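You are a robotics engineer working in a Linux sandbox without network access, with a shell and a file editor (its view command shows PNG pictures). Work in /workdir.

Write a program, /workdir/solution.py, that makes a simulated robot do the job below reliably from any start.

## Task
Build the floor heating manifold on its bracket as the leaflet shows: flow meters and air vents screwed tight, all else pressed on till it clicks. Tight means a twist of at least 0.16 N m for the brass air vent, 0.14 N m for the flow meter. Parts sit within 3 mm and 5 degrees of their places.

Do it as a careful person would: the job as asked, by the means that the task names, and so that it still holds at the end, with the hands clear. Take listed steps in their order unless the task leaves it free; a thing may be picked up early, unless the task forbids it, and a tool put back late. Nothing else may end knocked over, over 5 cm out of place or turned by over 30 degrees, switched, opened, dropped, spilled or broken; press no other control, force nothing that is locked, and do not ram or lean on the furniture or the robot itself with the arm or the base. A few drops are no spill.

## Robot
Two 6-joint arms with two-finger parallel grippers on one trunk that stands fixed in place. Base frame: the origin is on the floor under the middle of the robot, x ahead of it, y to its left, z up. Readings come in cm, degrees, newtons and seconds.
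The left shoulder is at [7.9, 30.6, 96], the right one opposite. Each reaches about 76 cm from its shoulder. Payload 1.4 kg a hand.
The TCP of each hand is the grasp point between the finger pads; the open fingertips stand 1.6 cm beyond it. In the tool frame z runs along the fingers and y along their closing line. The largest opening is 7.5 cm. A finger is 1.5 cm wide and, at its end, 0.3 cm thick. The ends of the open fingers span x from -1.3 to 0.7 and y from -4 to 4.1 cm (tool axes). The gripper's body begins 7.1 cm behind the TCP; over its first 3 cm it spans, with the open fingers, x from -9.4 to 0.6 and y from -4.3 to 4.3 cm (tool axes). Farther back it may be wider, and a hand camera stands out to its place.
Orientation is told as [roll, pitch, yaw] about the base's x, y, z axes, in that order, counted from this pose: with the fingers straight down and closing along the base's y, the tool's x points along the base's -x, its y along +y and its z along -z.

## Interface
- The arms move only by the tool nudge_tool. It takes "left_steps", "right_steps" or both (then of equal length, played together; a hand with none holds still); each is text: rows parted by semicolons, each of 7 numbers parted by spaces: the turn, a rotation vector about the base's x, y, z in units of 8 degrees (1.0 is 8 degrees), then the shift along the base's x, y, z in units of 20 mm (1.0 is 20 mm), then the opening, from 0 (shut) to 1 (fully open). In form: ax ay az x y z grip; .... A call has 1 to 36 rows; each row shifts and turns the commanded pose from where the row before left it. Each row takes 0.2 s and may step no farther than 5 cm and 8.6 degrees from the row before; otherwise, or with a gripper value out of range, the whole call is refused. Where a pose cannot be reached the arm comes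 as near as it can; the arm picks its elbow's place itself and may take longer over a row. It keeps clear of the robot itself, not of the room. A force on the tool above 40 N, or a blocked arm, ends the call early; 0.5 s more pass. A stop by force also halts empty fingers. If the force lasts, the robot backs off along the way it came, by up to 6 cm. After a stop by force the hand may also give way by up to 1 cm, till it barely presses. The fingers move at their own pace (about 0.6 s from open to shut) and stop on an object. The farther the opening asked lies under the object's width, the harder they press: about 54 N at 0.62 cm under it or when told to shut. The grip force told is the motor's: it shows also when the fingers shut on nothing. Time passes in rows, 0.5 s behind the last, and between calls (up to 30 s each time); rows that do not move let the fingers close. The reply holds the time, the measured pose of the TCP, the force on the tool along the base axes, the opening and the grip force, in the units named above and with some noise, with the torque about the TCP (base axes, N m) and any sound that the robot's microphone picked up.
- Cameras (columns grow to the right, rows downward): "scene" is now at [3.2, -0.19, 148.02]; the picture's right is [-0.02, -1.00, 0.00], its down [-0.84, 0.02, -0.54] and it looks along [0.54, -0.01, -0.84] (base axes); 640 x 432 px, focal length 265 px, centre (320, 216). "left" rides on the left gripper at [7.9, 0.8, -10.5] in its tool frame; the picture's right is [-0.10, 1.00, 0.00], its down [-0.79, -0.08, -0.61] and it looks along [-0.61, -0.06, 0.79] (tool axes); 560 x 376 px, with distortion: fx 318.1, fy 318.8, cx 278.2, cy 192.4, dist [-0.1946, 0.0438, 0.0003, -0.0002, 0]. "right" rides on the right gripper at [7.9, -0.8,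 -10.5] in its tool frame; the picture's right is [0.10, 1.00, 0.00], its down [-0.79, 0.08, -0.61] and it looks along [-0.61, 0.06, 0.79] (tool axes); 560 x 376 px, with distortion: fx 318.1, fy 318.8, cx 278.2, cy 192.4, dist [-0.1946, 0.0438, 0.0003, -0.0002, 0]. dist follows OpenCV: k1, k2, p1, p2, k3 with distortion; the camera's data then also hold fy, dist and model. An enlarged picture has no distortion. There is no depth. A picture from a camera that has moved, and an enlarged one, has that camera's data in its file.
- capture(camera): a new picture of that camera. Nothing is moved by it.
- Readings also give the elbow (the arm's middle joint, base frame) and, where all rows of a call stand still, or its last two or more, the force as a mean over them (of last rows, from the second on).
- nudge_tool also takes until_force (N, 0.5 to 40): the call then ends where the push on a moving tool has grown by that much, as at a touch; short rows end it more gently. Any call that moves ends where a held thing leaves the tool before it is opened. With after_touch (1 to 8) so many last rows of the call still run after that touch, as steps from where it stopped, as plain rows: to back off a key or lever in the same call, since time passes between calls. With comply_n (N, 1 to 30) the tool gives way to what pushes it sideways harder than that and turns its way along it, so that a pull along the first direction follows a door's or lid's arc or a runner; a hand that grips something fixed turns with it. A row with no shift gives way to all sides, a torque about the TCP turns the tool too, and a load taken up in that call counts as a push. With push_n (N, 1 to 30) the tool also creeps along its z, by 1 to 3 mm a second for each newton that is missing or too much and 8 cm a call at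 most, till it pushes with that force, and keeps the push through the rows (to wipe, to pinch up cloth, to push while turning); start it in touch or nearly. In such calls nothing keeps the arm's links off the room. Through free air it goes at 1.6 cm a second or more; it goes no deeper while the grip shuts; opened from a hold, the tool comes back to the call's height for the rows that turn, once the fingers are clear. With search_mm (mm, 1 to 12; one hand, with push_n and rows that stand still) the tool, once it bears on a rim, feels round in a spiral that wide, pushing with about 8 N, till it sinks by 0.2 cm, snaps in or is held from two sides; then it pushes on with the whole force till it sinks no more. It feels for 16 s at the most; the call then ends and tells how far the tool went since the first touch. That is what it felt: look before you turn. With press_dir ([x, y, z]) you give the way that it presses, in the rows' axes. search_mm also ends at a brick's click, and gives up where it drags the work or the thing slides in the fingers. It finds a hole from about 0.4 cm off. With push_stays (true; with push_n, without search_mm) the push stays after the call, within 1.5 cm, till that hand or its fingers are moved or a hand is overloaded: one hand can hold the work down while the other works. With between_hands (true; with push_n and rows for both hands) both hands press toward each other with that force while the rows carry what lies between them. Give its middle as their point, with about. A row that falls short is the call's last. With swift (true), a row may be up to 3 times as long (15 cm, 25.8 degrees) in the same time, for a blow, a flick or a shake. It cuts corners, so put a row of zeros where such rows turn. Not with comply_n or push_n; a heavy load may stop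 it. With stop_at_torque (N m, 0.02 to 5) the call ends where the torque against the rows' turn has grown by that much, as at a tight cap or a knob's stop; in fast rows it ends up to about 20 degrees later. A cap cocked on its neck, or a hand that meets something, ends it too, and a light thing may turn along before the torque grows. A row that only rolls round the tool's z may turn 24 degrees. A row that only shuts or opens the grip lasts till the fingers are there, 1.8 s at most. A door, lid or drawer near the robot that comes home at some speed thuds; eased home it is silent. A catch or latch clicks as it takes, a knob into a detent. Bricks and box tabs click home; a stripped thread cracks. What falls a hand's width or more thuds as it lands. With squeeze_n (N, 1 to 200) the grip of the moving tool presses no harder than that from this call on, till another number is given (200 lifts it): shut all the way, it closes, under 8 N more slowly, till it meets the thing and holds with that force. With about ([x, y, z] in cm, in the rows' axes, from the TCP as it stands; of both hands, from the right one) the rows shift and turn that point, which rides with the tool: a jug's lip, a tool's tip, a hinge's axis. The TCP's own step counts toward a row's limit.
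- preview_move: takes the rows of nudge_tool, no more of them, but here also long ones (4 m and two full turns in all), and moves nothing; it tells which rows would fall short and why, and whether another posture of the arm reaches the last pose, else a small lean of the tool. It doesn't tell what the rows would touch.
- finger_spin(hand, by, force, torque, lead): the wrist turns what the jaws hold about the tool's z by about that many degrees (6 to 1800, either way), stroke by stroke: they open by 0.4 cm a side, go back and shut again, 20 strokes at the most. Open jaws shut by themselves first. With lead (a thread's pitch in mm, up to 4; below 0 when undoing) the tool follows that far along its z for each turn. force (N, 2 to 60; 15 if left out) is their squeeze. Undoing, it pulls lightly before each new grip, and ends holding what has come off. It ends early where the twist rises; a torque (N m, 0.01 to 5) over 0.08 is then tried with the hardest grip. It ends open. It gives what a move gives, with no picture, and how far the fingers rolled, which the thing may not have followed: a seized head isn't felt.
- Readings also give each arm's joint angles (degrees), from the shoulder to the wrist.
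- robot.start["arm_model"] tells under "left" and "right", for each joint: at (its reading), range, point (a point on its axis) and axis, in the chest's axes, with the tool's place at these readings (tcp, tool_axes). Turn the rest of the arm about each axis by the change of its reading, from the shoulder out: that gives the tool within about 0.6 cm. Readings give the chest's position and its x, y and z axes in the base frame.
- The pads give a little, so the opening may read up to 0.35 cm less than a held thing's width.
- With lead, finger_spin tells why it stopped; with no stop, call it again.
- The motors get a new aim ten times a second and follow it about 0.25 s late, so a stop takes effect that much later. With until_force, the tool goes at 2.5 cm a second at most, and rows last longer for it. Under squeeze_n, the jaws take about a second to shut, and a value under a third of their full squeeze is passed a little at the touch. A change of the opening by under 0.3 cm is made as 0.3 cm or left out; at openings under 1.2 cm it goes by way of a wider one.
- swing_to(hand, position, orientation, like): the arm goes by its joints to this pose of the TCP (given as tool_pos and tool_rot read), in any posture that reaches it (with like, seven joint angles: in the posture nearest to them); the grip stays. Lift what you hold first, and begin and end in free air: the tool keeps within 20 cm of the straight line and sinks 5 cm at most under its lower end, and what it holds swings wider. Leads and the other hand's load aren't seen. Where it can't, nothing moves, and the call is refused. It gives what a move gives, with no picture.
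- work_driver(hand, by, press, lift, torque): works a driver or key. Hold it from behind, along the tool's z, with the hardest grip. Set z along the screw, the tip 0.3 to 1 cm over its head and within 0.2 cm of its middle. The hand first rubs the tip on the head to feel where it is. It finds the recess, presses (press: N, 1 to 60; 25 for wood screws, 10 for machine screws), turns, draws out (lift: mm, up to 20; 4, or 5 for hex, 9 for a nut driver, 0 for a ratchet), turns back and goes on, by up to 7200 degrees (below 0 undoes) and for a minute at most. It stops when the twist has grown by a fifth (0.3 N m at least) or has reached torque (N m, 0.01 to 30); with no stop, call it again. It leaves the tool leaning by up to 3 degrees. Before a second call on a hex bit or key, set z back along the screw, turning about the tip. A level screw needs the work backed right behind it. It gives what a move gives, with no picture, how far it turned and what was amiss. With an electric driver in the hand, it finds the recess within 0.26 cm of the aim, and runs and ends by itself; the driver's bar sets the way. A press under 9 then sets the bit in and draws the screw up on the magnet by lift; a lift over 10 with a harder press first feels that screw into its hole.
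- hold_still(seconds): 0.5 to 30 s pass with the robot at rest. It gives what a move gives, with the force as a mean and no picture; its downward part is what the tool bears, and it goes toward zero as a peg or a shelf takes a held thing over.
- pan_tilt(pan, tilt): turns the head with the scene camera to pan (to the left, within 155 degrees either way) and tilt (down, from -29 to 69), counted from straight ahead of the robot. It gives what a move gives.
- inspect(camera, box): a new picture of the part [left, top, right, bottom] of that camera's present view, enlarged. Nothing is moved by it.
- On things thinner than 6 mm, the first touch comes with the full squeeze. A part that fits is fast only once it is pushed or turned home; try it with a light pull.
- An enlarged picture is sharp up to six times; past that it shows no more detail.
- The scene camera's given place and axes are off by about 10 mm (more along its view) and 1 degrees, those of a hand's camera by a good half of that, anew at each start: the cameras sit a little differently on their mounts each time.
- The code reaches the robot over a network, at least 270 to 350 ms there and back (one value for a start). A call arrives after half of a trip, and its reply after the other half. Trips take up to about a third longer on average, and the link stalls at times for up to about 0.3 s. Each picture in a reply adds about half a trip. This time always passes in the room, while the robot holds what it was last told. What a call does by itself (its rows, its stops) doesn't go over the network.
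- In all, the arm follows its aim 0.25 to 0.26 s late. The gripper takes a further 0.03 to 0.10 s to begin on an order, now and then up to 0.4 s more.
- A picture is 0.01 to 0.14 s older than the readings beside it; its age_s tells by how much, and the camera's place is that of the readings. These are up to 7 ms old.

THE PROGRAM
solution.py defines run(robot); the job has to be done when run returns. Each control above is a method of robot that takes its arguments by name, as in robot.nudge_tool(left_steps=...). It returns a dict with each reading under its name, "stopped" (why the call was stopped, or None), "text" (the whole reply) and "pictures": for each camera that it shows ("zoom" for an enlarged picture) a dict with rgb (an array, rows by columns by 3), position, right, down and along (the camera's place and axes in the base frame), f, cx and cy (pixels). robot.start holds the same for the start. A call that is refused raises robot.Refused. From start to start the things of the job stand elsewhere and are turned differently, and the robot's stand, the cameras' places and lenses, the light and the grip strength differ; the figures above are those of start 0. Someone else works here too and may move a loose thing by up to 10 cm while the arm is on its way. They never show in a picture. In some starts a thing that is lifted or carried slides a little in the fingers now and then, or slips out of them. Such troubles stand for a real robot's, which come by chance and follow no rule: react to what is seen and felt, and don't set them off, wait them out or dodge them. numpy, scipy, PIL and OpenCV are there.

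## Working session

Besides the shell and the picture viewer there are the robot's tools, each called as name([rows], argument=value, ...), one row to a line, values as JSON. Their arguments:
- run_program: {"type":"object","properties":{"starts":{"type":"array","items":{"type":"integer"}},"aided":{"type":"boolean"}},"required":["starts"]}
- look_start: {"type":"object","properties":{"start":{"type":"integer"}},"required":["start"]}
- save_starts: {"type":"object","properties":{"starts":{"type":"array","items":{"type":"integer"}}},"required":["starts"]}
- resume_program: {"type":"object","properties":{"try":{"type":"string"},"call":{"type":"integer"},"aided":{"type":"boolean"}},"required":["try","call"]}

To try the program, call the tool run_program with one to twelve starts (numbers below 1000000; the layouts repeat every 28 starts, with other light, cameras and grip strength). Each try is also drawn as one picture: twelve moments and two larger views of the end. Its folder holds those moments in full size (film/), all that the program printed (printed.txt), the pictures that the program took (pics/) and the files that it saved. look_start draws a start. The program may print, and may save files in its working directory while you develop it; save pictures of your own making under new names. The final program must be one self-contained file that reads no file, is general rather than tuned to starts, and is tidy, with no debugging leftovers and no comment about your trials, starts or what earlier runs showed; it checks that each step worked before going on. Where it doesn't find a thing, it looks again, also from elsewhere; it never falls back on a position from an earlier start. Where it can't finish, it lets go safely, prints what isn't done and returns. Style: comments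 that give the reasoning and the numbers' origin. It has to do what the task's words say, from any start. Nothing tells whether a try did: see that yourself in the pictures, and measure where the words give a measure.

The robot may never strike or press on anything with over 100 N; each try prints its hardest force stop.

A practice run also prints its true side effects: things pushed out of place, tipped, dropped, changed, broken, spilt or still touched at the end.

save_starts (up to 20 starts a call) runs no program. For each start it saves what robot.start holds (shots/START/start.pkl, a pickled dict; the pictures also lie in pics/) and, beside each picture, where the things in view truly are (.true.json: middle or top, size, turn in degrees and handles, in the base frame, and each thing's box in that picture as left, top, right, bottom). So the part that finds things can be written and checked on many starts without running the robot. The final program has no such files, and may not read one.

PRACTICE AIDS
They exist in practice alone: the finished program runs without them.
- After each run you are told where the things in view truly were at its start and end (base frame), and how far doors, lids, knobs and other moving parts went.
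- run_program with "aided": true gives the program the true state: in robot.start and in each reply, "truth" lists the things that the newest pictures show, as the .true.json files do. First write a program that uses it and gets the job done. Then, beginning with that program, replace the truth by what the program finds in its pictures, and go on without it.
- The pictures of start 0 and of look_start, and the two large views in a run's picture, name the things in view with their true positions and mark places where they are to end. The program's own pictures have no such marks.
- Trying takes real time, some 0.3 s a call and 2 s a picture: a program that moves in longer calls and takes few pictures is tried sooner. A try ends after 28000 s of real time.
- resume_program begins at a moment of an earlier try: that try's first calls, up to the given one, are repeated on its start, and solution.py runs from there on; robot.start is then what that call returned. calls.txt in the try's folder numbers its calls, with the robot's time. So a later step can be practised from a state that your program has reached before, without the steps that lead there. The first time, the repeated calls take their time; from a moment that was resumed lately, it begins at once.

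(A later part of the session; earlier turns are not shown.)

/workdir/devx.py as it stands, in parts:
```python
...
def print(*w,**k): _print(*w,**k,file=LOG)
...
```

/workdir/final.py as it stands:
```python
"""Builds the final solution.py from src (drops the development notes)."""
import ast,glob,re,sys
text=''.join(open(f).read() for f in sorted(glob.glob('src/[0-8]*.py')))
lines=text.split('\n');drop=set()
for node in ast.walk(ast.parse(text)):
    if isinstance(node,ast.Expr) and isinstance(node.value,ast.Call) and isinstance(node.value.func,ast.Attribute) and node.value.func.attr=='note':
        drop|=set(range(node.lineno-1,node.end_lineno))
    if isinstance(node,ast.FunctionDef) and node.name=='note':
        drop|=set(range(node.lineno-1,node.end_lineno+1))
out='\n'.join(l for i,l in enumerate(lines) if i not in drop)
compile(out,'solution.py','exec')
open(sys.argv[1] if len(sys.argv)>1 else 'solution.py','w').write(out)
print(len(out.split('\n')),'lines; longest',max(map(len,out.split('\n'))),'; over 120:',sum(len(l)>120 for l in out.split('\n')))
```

```bash
cd /workdir; cat src/30_chain.py src/45_plan.py; cat devx.py; cat exp.py
```

```text
# ---------------------------------------------------------------- an arm's joints

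def turn_about(axis, a, b):
    """The angle that turns a onto b about the axis."""
    return np.degrees(np.arctan2(axis @ np.cross(a, b), a @ b - (axis @ a) * (axis @ b)))


class Chain:
    """The six joints of one arm as robot.start's arm_model tells them: swivel, three pitches, wrist yaw, roll."""

    def __init__(self, model, chest):
        moving = self.moving = [i for i, axis in enumerate(model['axis']) if norm(axis) > 0.5]
        self.rest = np.array(model['at'])[moving]
        self.limits = np.array(model['range'])[moving]
        self.points = np.array(model['point'])[moving] + chest
        self.axes = unit(np.array(model['axis'])[moving])
        axes = Rotation.from_matrix(np.array(model['tool_axes']).T).as_matrix()
        self.tool = pose(np.array(model['tcp']) + chest, axes)
        # The axes of the last two joints meet in the wrist's centre.
        self.wrist = self.points[5] + self.axes[5] * (self.axes[5] @ (self.points[4] - self.points[5]))

    def frames(self, q):
        """The tool's pose, and a point on each joint's axis with that axis."""
        R, shift, points, axes = np.eye(3), np.zeros(3), [], []
        for point, axis, angle in zip(self.points, self.axes, q - self.rest):
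            points.append(R @ point + shift)
            axes.append(R @ axis)
            R = R @ rot(axis * angle)
            shift = points[-1] - R @ point
        return pose(shift, R) @ self.tool, np.array(points), np.array(axes)

    def forward(self, q):
        return self.frames(q)[0]

    def levers(self, q, point):
        """For each joint, how a point that rides on the tool moves (cm) and turns as the joint turns a radian."""
        _, points, axes = self.frames(q)
        return np.hstack([np.cross(axes, point - points), axes])

    def inverse(self, T):
        """The joint angles for a pose of the tool, with the elbow up, or straight if the pose is too far off."""
        (base, shoulder, elbow, hinge), (swivel, pitch, yaw, roll) = self.points[:4], self.axes[[0, 1, 4, 5]]
        motion = T @ inv(self.tool)
        q0 = turn_about(swivel, self.wrist - base, carry(motion, self.wrist) - base)
        motion = nudged(motion, np.r_[0, 0, 0, -q0 * swivel], base)
        new_roll = motion[:3, :3] @ roll
        new_yaw = unit(np.cross(pitch, new_roll)) * np.sign(yaw @ np.cross(pitch, roll))
        total = turn_about(pitch, yaw, new_yaw)
        R = rot(total * pitch)
        q4 = turn_about(new_yaw, R @ roll, new_roll)
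        q5 = turn_about(new_roll, new_yaw, motion[:3, :3] @ yaw)
        span = carry(motion, self.wrist) + R @ (hinge - self.wrist) - shoulder
        upper, fore = elbow - shoulder, hinge - elbow
        cosine = (span @ span - upper @ upper - fore @ fore) / (2 * norm(upper) * norm(fore))
        q2 = np.degrees(np.arccos(np.clip(cosine, -1, 1))) - turn_about(pitch, upper, fore)
        q1 = turn_about(pitch, upper + rot(q2 * pitch) @ fore, span)
        q = self.rest + [q0, q1, q2, total - q1 - q2, q4, q5]
        middle = self.limits.mean(1)
        return middle + wrap(q - middle)


# ---------------------------------------------------------------- choosing how to hold the hand, and ways through the room

TOE = np.array([0.5, 0.0, 1.6])                 # the fingertips' lowest corner when the hand is tilted
PAD = np.array([0.0, 0.0, 1.0])                 # the middle of the pads' ends
ENDWISE = [rot([0, -90, 0]) @ rot([0, 0, way]) for way in (-90, 90)]    # frames with their y along a part's axis

# A way to hold a part: a point of the tool goes so high over its foot and so far past its axis. Then the part's
# width there, and the squeeze in N (200 is the gripper's full force, which push fits need).
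Grip = namedtuple('Grip', 'height past width squeeze point frame', defaults=[200, TOE, np.eye(4)])
GRIPS = {
    'blue bar': [Grip(BODY + 0.7, 0.2, 2.66)],  # by the middle boss, above its hexagon: the body is out of reach
    'red bar': [Grip(BODY + 0.15, 0.2, 2.56)],
    'flow meter': [Grip(1.15, 0.3, 2.54, 28), Grip(3.0, 0.5, 1.6, 20), Grip(4.3, 0.5, 1.6, 20)],
    'air vent': [Grip(2.1, 0.5, 3.24, 27), Grip(3.2, 0.4, 3.24, 27)],
    'collar': [Grip(0.3, 0.3, 3.3)],
    'valve head': [Grip(1.8, 0.6, 4.0), Grip(3.0, 0.5, 4.0)],
    'blue thermometer': [Grip(2.25, 0.15, 4.0)],
    'red thermometer': [Grip(2.25, 0.15, 4.0)],
}


def pinches(*stations, length=None):
    """Gentle grips from any side at these (height, width), and from end to end if the part's length is given."""
    grips = [Grip(height, 0, width, 20, PAD) for height, width in stations]
    return grips + [Grip(0, 0, length, 20, PAD, pose([0, 0, length / 2], R)) for R in ENDWISE if length]


# A bar on its side can be shifted by its body, between the middle port and the next one toward the heavy nut.
BY_BODY = [Grip(0, 0, BODY, 200, np.array([0, 0, 1.3]), pose([0, 2.75, BODY / 2], R)) for R in ENDWISE]
# For a part that has fallen over: the grips to pick it up by, and the leans at which it can be laid down again.
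# It rests at 0 or 90 degrees, or on two of its rims; from 100 it drops to 90 without toppling.
FALLEN = {
    'blue bar': (GRIPS['blue bar'] + BY_BODY, (0, -90, 90)),
    'red bar': (GRIPS['red bar'] + BY_BODY, (0, -90, 90)),
    'flow meter': (pinches((1.7, 2.54), (4.2, 1.6), length=6.4), (98,)),
    'air vent': (pinches((2.7, 3.24), (3.9, 3.24), length=5.8), (90, 100)),
    'collar': (pinches((0.7, 3.3), (1.1, 3.3), length=1.8), (0, 90, 100)),
    'valve head': (pinches((2.2, 4.0), (3.6, 4.0), length=5.4), (0, 90, 100)),
    'blue thermometer': (pinches((2.2, 4.0), (2.8, 4.0)), (48, 90, 100)),
    'red thermometer': (pinches((2.2, 4.0), (2.8, 4.0)), (48, 90, 100)),
}
SPARE = 1.4                                     # the fingers open this much wider than the part
TILTS, AZIMUTHS = np.arange(20, 91, 5), np.arange(-120, 121, 7.5)


class Thing:
    """Something on the table."""

    def __init__(self, name, T, level=False, shape=None):
        self.name, self.pose, self.shape = name, T, shape or SHAPES[name]
        self.level = level                      # it stands upright at a height that is known
        self.aloft = False                      # it has been lifted, and not yet set down or into a hole
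        self.caught = False                     # its thread has caught, or it has clicked
        self.turned = 0.0                       # the degrees by which the fingers have screwed it in
        self.fixed = False                      # it is known to stay where it is

    def middle(self):
        return self.shape.middle(self.pose)

    def stands_in(self, seat):
        return norm((self.pose - seat)[:2, 3]) < 1 and -1 < (self.pose - seat)[2, 3] < 6 and lean_of(self.pose) < 25


def chain_of(*corners, step=0.8):
    """Points along the lines from each corner to the next."""
    corners = np.array(corners, float)
    return np.vstack([np.linspace(a, b, int(norm(b - a) / step) + 2) for a, b in zip(corners, corners[1:])])


def hand_points(arm, width):
    """Points on the hand in the tool's frame: those of the fingers' ends, and those of all the rest."""
    finger = np.vstack([chain_of((0.58, 0, -7), (0.58, 0, 1.6), (-0.6, 0, 1.6), (-2.05, 0, 0), (-4.1, 0.2, -2.3), step=0.5),
                        chain_of((0.58, 0.22, 1.6), (0.58, 0.7, -1.2), (0.6, 2.25, -5), (0.6, 2.25, -7), step=0.5),
                        chain_of((-4.1, 0.4, -2.3), (-7, 0.6, -4), (-9.4, 0.6, -4.6), (-9.4, 2.2, -7))]) + [0, width / 2, 0]
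    fingers = np.vstack([finger, finger * [1, -1, 1]])
    ends = (fingers[:, 0] > -3) & (fingers[:, 2] > -4)
    # The camera is a cube of 2.2 cm on a stalk; it is kept clear both where it is said to be and where it seems to be.
    cube = list(product((-1.2, 0, 1.2), (-1.2, 0, 1.2), (-2.3, -1.1, 0.1)))
    body = [chain_of((x, -4.5, z), (x, 4.5, z), step=1.5) for x in (0.7, -9.4) for z in (-7, -10)]
    body += [chain_of((0, 0, -11), (8, 0, -11))] + [carry(mount, cube) for mount in (arm.mount, camera_mount(arm.side))]
    return fingers[ends], np.vstack([fingers[~ends], *body])


def room(points, things, far=3.0):
    """How far these points stay from the things, if that is less than far."""
    least = far
    for thing in things:
        local, (low, high) = carry(inv(thing.pose), points), thing.shape.bounds()
        near = np.all((local > low - least) & (local < high + least), axis=1) if least > 0 else []
        if np.any(near):
            least = min(least, thing.shape.distance(local[near]).min())
    return least


def wrist_room(arm, T, things):
    """The same for the motors of the gripper and the wrist and for the forearm's end, taken as balls of 4 cm radius."""
    P, points, _ = arm.chain.frames(arm.joints_for(T, 1))
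    elbow, hinge, motor = carry(T @ inv(P), points[2:5])
    wrist = carry(T @ inv(arm.chain.tool), arm.chain.wrist)
    middles = [wrist + 4.5 * T[:3, 2], wrist, wrist + 1.5 * (motor - wrist), hinge, hinge + 8 * unit(elbow - hinge)]
    return room(np.array(middles), things, 7) - 4


def grip_pose(foot, grip, azimuth, tilt):
    """The tool's pose on a part with this foot; the azimuth counts from the part's x."""
    R, way = attitude(azimuth, tilt), [np.copysign(1, tilt), 1, 1]     # tilted backward, the heel takes the toe's part
    return foot @ grip.frame @ pose(rot([0, 0, azimuth]) @ (np.array([grip.past, 0, grip.height]) * way) - R @ (grip.point * way), R)


def opening_for(width):
    return min(width + SPARE, OPENING)


def ease(arm, T):
    """The least angle by which the joints stay within their useful ranges at this pose."""
    q = arm.joints_for(T, 1)
    limits = arm.chain.limits.copy()
    limits[2, 0] = STRAIGHT + 19                # a straighter arm falls short of its readings
    limits[4] = 10, 170                         # beyond these, the wrist's pitch and roll axes nearly line up
    return float(np.minimum(q - limits[:, 0], limits[:, 1] - q).min())


def comforts(arm, foot, grip, rise, things, tilts=TILTS, azimuths=AZIMUTHS, looking=True):
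    """For each tilt and azimuth, how well the hand can hold a part with this foot, and up to rise above it:
    1 with all the margins wished for, and 0 if not at all."""
    fingers, body = hand_points(arm, opening_for(grip.width))
    sight = chain_of(arm.mount[:3, 3], TOE, step=1.5)[:-2]
    things = [thing for thing in things if room(foot[None, :3, 3], [thing], 28) < 28]
    # The toe is meant to come close to what the part stands on, or to the body of a bar.
    lowered = [Thing(thing.name, thing.pose @ pose(-0.4 * UP) if thing.pose is foot else lifted(thing.pose, -0.4))
               for thing in things]
    table = np.zeros((len(tilts), len(azimuths)))
    for i, j in np.ndindex(table.shape):
        T = grip_pose(foot, grip, azimuths[j], tilts[i])
        least = (carry(T, body)[:, 2].min() - TABLE - 0.3) / 1.5
        if least > 0:
            least = min(least, ease(arm, lifted(T, rise)) / 20)
        if least > 0:
            least = min(least, ease(arm, T) / 20, (room(carry(T, body), things) - 0.3) / 1.5)
        if least > 0:
            least = min(least, (room(carry(T, fingers), lowered) - 0.2) / 0.4)
        if least > 0:
            least = min(least, (wrist_room(arm, T, things) - 0.3) / 1.5)
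        if least > 0 and looking:
            least = min(least, max(0.15, 0.3 + room(carry(T, sight), things)))
        if least > 0:                           # a pose that has led to stops is shunned more and more
            snags = sum(norm(gap(T, snag) / [4, 4, 4, 12, 12, 12]) < 1 for snag in arm.snags)
            table[i, j] = min(least, 1) * 0.3 ** snags * (snags < 3)
    return table
import pickle,time,os,sys,json
np.set_printoptions(precision=2,suppress=True,linewidth=200)
NAMES={'red flow bar':'red bar','blue return bar':'blue bar','flow meter':'flow meter','red locking collar':'collar','brass air vent':'air vent','white valve head':'valve head','red thermometer':'red thermometer','blue thermometer':'blue thermometer'}
def said(t): return [l for l in t.split('\n') if l and not l.startswith(('left_','right_','chest','head','time','stops so','hardest press','left joints allow','right joints allow'))]
class Proxy:
    def __init__(s,robot,n=0): s.rb=robot;s.n=n;s.start=robot.start;s.Refused=robot.Refused;s.truth=[];s.t=0
    def __getattr__(s,k):
        if k.startswith('__') or k=='rb': raise AttributeError(k)
        def f(**kw):
            s.n+=1;r=getattr(s.rb,k)(**kw)
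            if 'truth' in r and k in('capture','inspect'): s.truth=r['truth']
            s.t=r.get('time',s.t)
            if k=='nudge_tool' and said(r['text']):
                print('   [%d] SAID'%s.n,said(r['text']))
                if any(w in r['text'] for w in('out of reach','limit at','blocked','leant')): print('[%d 0] state'%s.n,*[(x,r[x]) for x in r if x.startswith([y for y in kw if y.endswith('steps')][0][:4]) and x[-4:] in('gles','_pos','orce')])
            return r
        return f
    def __getstate__(s): return dict(n=s.n,t=s.t,truth=[])
LOG=open('log.txt','a',buffering=1) if os.path.basename(os.getcwd())!='workdir' or __name__!='lib' else None
_print=print
def print(*w,**k): _print(*w,**k,file=LOG)
def say(*w): print(*w);_print(*w)
def _note(self,*w): print('[%d %.0f]'%(self.robot.n,self.robot.t),*[round(float(x),2) if isinstance(x,(float,np.floating)) else x for x in w])
Cell.note=_note
def _ns():
    import types;m=types.ModuleType('devns');m.__dict__.update(globals());sys.modules['devns']=m
    for v in list(globals().values()):
        if isinstance(v,type) and v.__module__ in('<run_path>','devns','__main__'): v.__module__='devns'
class _P(pickle.Pickler):
    def persistent_id(s,o):
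        if isinstance(o,np.ndarray) and o.nbytes>100000:
            import hashlib;k='blob_%s.npy'%hashlib.md5(np.ascontiguousarray(o).tobytes()).hexdigest()[:12]
            if not os.path.exists(k): np.save(k,o.astype(np.float16) if o.dtype==np.float32 else o)
            return k
def save(c,tag):
    for s in getattr(c,'first_shots',None) or (): s.colours=s.grain=s.fresh=s.view.rgb=None
    _ns();_P(open('ck_%s.pkl'%tag,'wb')).dump(c);print('CHECKPOINT',tag,c.robot.n)
def restore(robot,path):
    _ns();u=pickle.Unpickler.__new__(_U);u.__init__(open('/workdir/runs/'+path,'rb'));u.dir=os.path.dirname('/workdir/runs/'+path)
    c=u.load();c.robot.__dict__.update(rb=robot,start=robot.start,Refused=robot.Refused);return c
class _U(pickle.Unpickler):
    def persistent_load(s,k):
        a=np.load(s.dir+'/'+k);return a.astype(np.float32) if a.dtype==np.float16 else a
def show(a,tag):
    r=a.reply;k=a.side;T=a.here()
    print('[%d %.0f]'%(a.robot.n,r['time']),tag,'err',gap(T,a.pose_at(a.goal)),'p',T[:3,3],'F',a.force(),r[k+'_torque'],r[k+'_gripper_width'],r[k+'_finger_force'])
def truth(c,name,near=None):
    ts=[t for t in c.robot.truth if NAMES.get(t['name'])==name]
    if near is not None: ts=sorted(ts,key=lambda t:norm(np.array(t['centre'])-near))[:1]
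    print('   TRUTH',name,*['%s yaw %s tilt %s z %s;'%(t['centre'],t['yaw'],t['tilt'],t['foot_top_z']) for t in ts])
def hzoom(c,arm,P,k=3):
    v=arm.robot.start['pictures'][arm.side] if 0 else None
    p=carry(inv(arm.here()@arm.mount),P);u,w=278+300*p[0]/p[2],192+300*p[1]/p[2];a,b=280/k,188/k
    u=np.clip(u,a,560-a);w=np.clip(w,b,376-b)
    return c.robot.inspect(camera=arm.side,box=[int(u-a),int(w-b),int(u+a),int(w+b)])
def up(T,h): return nudged(T,[0,0,h,0,0,0])
def err(a,goal,tag=''):
    T=a.here();print('[%d %.0f]'%(a.robot.n,a.reply['time']),tag,'off',gap(T,goal),'F',a.force(),a.reply[a.side+'_torque'],a.width(),'bias',a.bias)

LOOKS=[];SENDS=[]
_see=Cell.see_hand
def _see_hand(self,arm,view,q,give=0.0):
    r=_see(self,arm,view,q,give)
    LOOKS.append(dict(call=self.robot.n,side=arm.side,q=q,way=arm.way.copy(),aim=arm.aim.copy(),trail=list(getattr(arm,'trail',[]))[-6:],load=arm.load,give=give,seen=r,T=arm.pose_at(q),mount=arm.mount,width=arm.width(),
        held=arm.held and (arm.held.name,arm.hold.copy()),force=arm.force(),things=[(t.name,t.pose.copy(),t.fixed) for t in self.things if t is not arm.held],truth=self.robot.truth))
    return r
Cell.see_hand=_see_hand
_send=Arm.send
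def _send2(self,aims,rest=0,**o):
    try: _send(self,aims,rest,**o)
    finally:
        self.trail=(getattr(self,'trail',[])+[self.joints()])[-8:];r=self.reply;k=self.side
        SENDS.append(dict(call=self.robot.n,side=k,aims=np.array(aims),rest=rest,aim=self.aim.copy(),goal=self.goal.copy(),q=self.joints(),raw=r[k+'_joint angles'],bias=self.bias.copy(),way=self.way.copy(),pos=r[k+'_tool_pos'],rot=r[k+'_tool_rot'],force=self.force(),width=self.width(),t=r['time'],opt=o,caller=[f.name for f in __import__('traceback').extract_stack()[-6:-1]],held=self.held and self.held.name))
Arm.send=_send2
def dump(): pickle.dump(LOOKS,open('looks.pkl','wb'));pickle.dump(SENDS,open('sends.pkl','wb'))
def tr(c,name,near):
    ts=sorted([t for t in c.robot.truth if NAMES.get(t['name'])==name],key=lambda t:norm(np.array(t['centre'])-near))[:1]
    return ' '.join('%s t%s z%s'%(t['centre'][:2],t['tilt'],t['foot_top_z'][0]) for t in ts)
class Seq:
    def __init__(s,v): s.v=list(v)
    def __truediv__(s,o): return s.v.pop(0)/o
def emulate_drop(c,arm,goal,rng,tumble=None):
    """lets go early in the travel, the hand tipped a little so that the part tumbles"""
    path=c.route(arm,goal);k=min(int(rng.integers(3,9)),len(path)-2);path=path[:k+2]
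    tumble=rng.choice([0,15,30,45]) if tumble is None else tumble
    if arm.held.shape.large(): tumble=min(tumble,15)
    ax=unit(np.r_[rng.normal(size=2),0])
    for sgn in (1,-1,0):
        try:
            p2=[arm.within_reach(nudged(lifted(arm.pose_at(q),1.0*abs(sgn)*min(i/k,1)),np.r_[0,0,0,sgn*tumble*ax*min(i/k,1)])) for i,q in enumerate(path)]
            if sgn==0 or all(c.clearance(arm,arm.pose_at(q))>0.3 for q in p2[1:]): break
        except Trouble: pass
    w=min(arm.width()+2,7.5);name=arm.held.name
    aims=[q+arm.bias for q in p2]
    n=0;T=arm.chain.forward(arm.aim);ops=[]
    for i,a in enumerate(aims):
        st=gap(arm.chain.forward(a),T);T=arm.chain.forward(a);ops+=[0 if i<k-1 else w]*(int(max(norm(st[:3])/4.9,norm(st[3:])/8.5))+1)
    print('EMULATED DROP',name,'from',(arm.pose_at(p2[k])@arm.hold)[:3,3],'tumble',sgn*tumble)
    arm.opening=Seq(ops+[w]*9);arm.goal=p2[-1]
    try: arm.send(aims,rest=3)
    except Trouble as t: print('   (',t,')')
    arm.load=0.0;arm.opening=w
    arm.hand(0,arm.squeeze)
    raise Trouble('%s arm stopped: the held thing left the tool (emulated)'%arm.side)
def run(robot):
    try: go(robot)
    finally: dump()
_do=Job.do_step
def _do_step(self,name,where,seat):
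    i=[k for k,s in enumerate(self.steps) if s[2] is seat][0]
    print('=== STEP',i,name,where);t0=self.robot.t
    ok=_do(self,name,where,seat)
    print('DONE' if ok else 'FAILED',i,name,'%.0f s'%(self.robot.t-t0),tr(self,name,seat[:3,3]))
    save(self,str(i));return ok
Job.do_step=_do_step
_prep=Job.prepare
def _prepare(self): _prep(self);save(self,'prep')
Job.prepare=_prepare
def go(robot):
    c=Job(Proxy(robot));left=c.build();say('LEFT',[s[:2] for s in left],'t',c.robot.t)
```

```bash
cd /workdir; python final.py /tmp/x.py; for f in src/*.py; do awk -v f=$f 'length>120 && !/self.note\(/ {print f":"FNR": "$0}' $f; done; cat > chk.py <<'E'
import ast,sys,re,collections
src=open(sys.argv[1]).read();tree=ast.parse(src)
for fn in ast.walk(tree):
    if isinstance(fn,ast.FunctionDef):
        st={n.id for n in ast.walk(fn) if isinstance(n,ast.Name) and isinstance(n.ctx,ast.Store)}|{a.arg for a in fn.args.args}
        ld={n.id for n in ast.walk(fn) if isinstance(n,ast.Name) and isinstance(n.ctx,ast.Load)}
        u=st-ld-{'_','self'}
        if u: print('unused in',fn.name,u)
ld=collections.Counter([n.id for n in ast.walk(tree) if isinstance(n,ast.Name) and isinstance(n.ctx,ast.Load)]+[n.attr for n in ast.walk(tree) if isinstance(n,ast.Attribute) and isinstance(n.ctx,ast.Load)])
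for n in ast.walk(tree):
    if isinstance(n,(ast.FunctionDef,ast.ClassDef)) and not ld[n.name] and not n.name.startswith('__'): print('never used',n.name)
    if isinstance(n,ast.Attribute) and isinstance(n.ctx,ast.Store) and not ld[n.attr]: print('attr never read',n.attr)
    if isinstance(n,ast.alias) and not ld[n.asname or n.name]: print('import',n.name)
for n in tree.body:
    if isinstance(n,ast.Assign):
        for t in ast.walk(n):
            if isinstance(t,ast.Name) and isinstance(t.ctx,ast.Store) and not ld[t.id]: print('const',t.id)
E
python chk.py /tmp/x.py
```

```text
2182 lines; longest 133 ; over 120: 36
src/20_view.py:215:         return x, hits.sum() / max(votes.sum(), 1), len(hits), np.linalg.inv(information) * np.outer(self.sigma, self.sigma)
src/25_models.py:3: # ---------------------------------------------------------------- the kit and the hands, measured from enlarged pictures
src/25_models.py:31:                 clip = [[(x + side * a, y, z + b) for a, b in ((1.67, 0), (1.67, 1.7), (1.93, 2.2), (2.05, 2.2), (2.05, 0))]
src/25_models.py:63:         shape.lathe([(1.65, BODY + 0.25), (1.65, BODY + 0.45), (1.33, BODY + 0.45), (1.33, BODY + 1.45), (1.21, BODY + 1.6)],
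src/25_models.py:138:         [(0.78, 0), (0.78, 0.8), (1.27, 0.8), (1.27, 2.48), (1.18, 2.58), (0.8, 2.58), (0.8, 6.22), (0.58, 6.42)], (0, 2, 5),
src/25_models.py:150:         [(1.95, 0.03), (1.95, 1.29), (2.02, 1.29), (2.02, 4.78), (1.78, 5.02), (1.04, 5.02), (1.04, 5.37)], (0, 2, 5, 6),
src/28_find.py:17:     yellow = above(green - blue - 0.5, 0.08) + above(green - blue - 0.15, 0.04) * above(bright - 0.55, 0.06)    # or glare
src/28_find.py:23:             'white': np.maximum(neutral * above(bright + 0.35, 0.1), above(0.3 - chroma, 0.05) * above(bright - 0.5, 0.1)),
src/28_find.py:44:     """A turned part's pose, spun about its axis: x points ahead if it stands upright, and else as far down as can be."""
src/28_find.py:114:             return self.mean(self.view.sample(self.colours[colour], pixels) * self.view.sample(self.fresh, pixels), pixels)
src/28_find.py:170:         """Judges so many of the best guesses, with so many directions alike in place; gives (merit, pose), best first."""
src/40_arm.py:141:                 stopped, self.lost = self.reply['stopped'] or (aims and short and 'fell short of a row'), self.lost or short
src/45_plan.py:3: # ---------------------------------------------------------------- choosing how to hold the hand, and ways through the room
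src/45_plan.py:74:     finger = np.vstack([chain_of((0.58, 0, -7), (0.58, 0, 1.6), (-0.6, 0, 1.6), (-2.05, 0, 0), (-4.1, 0.2, -2.3), step=0.5),
src/45_plan.py:76:                         chain_of((-4.1, 0.4, -2.3), (-7, 0.6, -4), (-9.4, 0.6, -4.6), (-9.4, 2.2, -7))]) + [0, width / 2, 0]
src/45_plan.py:109:     return foot @ grip.frame @ pose(rot([0, 0, azimuth]) @ (np.array([grip.past, 0, grip.height]) * way) - R @ (grip.point * way), R)
src/50_cell.py:66:                   np.r_[1.5 * arm.doubt(q), play, play, free, 10 * free, 10 * free, 3 * play if thing.shape.large() else 10 * free])
src/50_cell.py:80:             rival, P = self.fit_thing(arm, view, q, thing, self.fit_thing(arm, view, q, thing, thing.pose, wider)[1], play)
src/50_cell.py:111:         fit = Fit([Sight(arm.first_view, finger_shape(arm.width()), lambda x: nudged(inv(arm.mount), x))], [0.5] * 3 + [0.6] * 3)
src/50_cell.py:156:         """Joint angles for rows to the goal that rise on the way as far as is needed to pass 2 cm clear of everything."""
src/50_cell.py:160:             stops = [arm.goal] + [arm.within_reach(self.raised(arm, T, height)) for T in (start, goal) if T[2, 3] < height] + [end]
src/55_survey.py:7: KIT = {'blue bar': (1, RIBS), 'red bar': (1, RIBS), 'block': (1, 0), 'blue thermometer': (1, 0.2), 'red thermometer': (1, 0.2),
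src/55_survey.py:28:             self.head, self.cast = self.scene.read, self.scene.rgb.reshape(-1, 3).mean(0)      # a room is grey on the whole
src/55_survey.py:81:         """Takes a hand to where its camera sees the most of a thing. Gives that arm, or None if there is no such place."""
src/55_survey.py:113:         """One picture tells neither how far off a part is nor which way it points: a hand's adds that, or refutes it."""
src/55_survey.py:177:             self.things.append(Thing('rest', flat([*(bars[0].pose + bars[1].pose)[:2, 3] / 2, TABLE], yaw_of(bars[0].pose))))
src/60_fitter.py:56:         for thing in sorted(things, key=lambda thing: norm(thing.pose[:3, 3] - arm.chain.points[0])) if len(tilts) else ():
src/60_fitter.py:261:         _, fit = refit(view, T @ arm.mount, thing.shape, thing.pose, [0.1, 0.1, 0.3, 0.5, 0.5, 0], self.covers(arm, T, thing))
src/70_job.py:7: STAGES = (('blue bar', 'red bar'), ('flow meter', 'air vent'), ('collar',), ('valve head',), ('red thermometer', 'blue thermometer'))
src/70_job.py:83:                     for rest, lean, x in product(self.named('rest'), FALLEN[thing.name][1], (4, 0, -4)) for turn in {0, lean / 5}]
src/70_job.py:84:             return sorted((lay for lay in lays if room(carry(lay[1], thing.shape.hull()), others) > 1.5), key=lambda lay: -lay[0])
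src/70_job.py:87:         ways = [(arm, grip, *self.settings(arm, grip, [thing], seat)) for arm in self.arms.values() for grip in GRIPS[thing.name]]
src/70_job.py:93:                 onward = [np.minimum(comforts(arm, T, grip, 2.5, self.obstacles(thing), tilts, [0])[:, 0], sets.max(1)).max()
src/70_job.py:100:         """The best way to pick up a fallen part and lay it down anew, as (plan, its new pose); None if there is none."""
src/70_job.py:119:                     best = Plan(both[k], arm, thing, grip, tilts[k], around[takes[k].argmax()], sides[puts[k].argmax()], None), T
src/70_job.py:183:         self.things = [thing for thing in self.things if thing.name != name or thing.fixed or thing.caught or thing.level]
never used run
```

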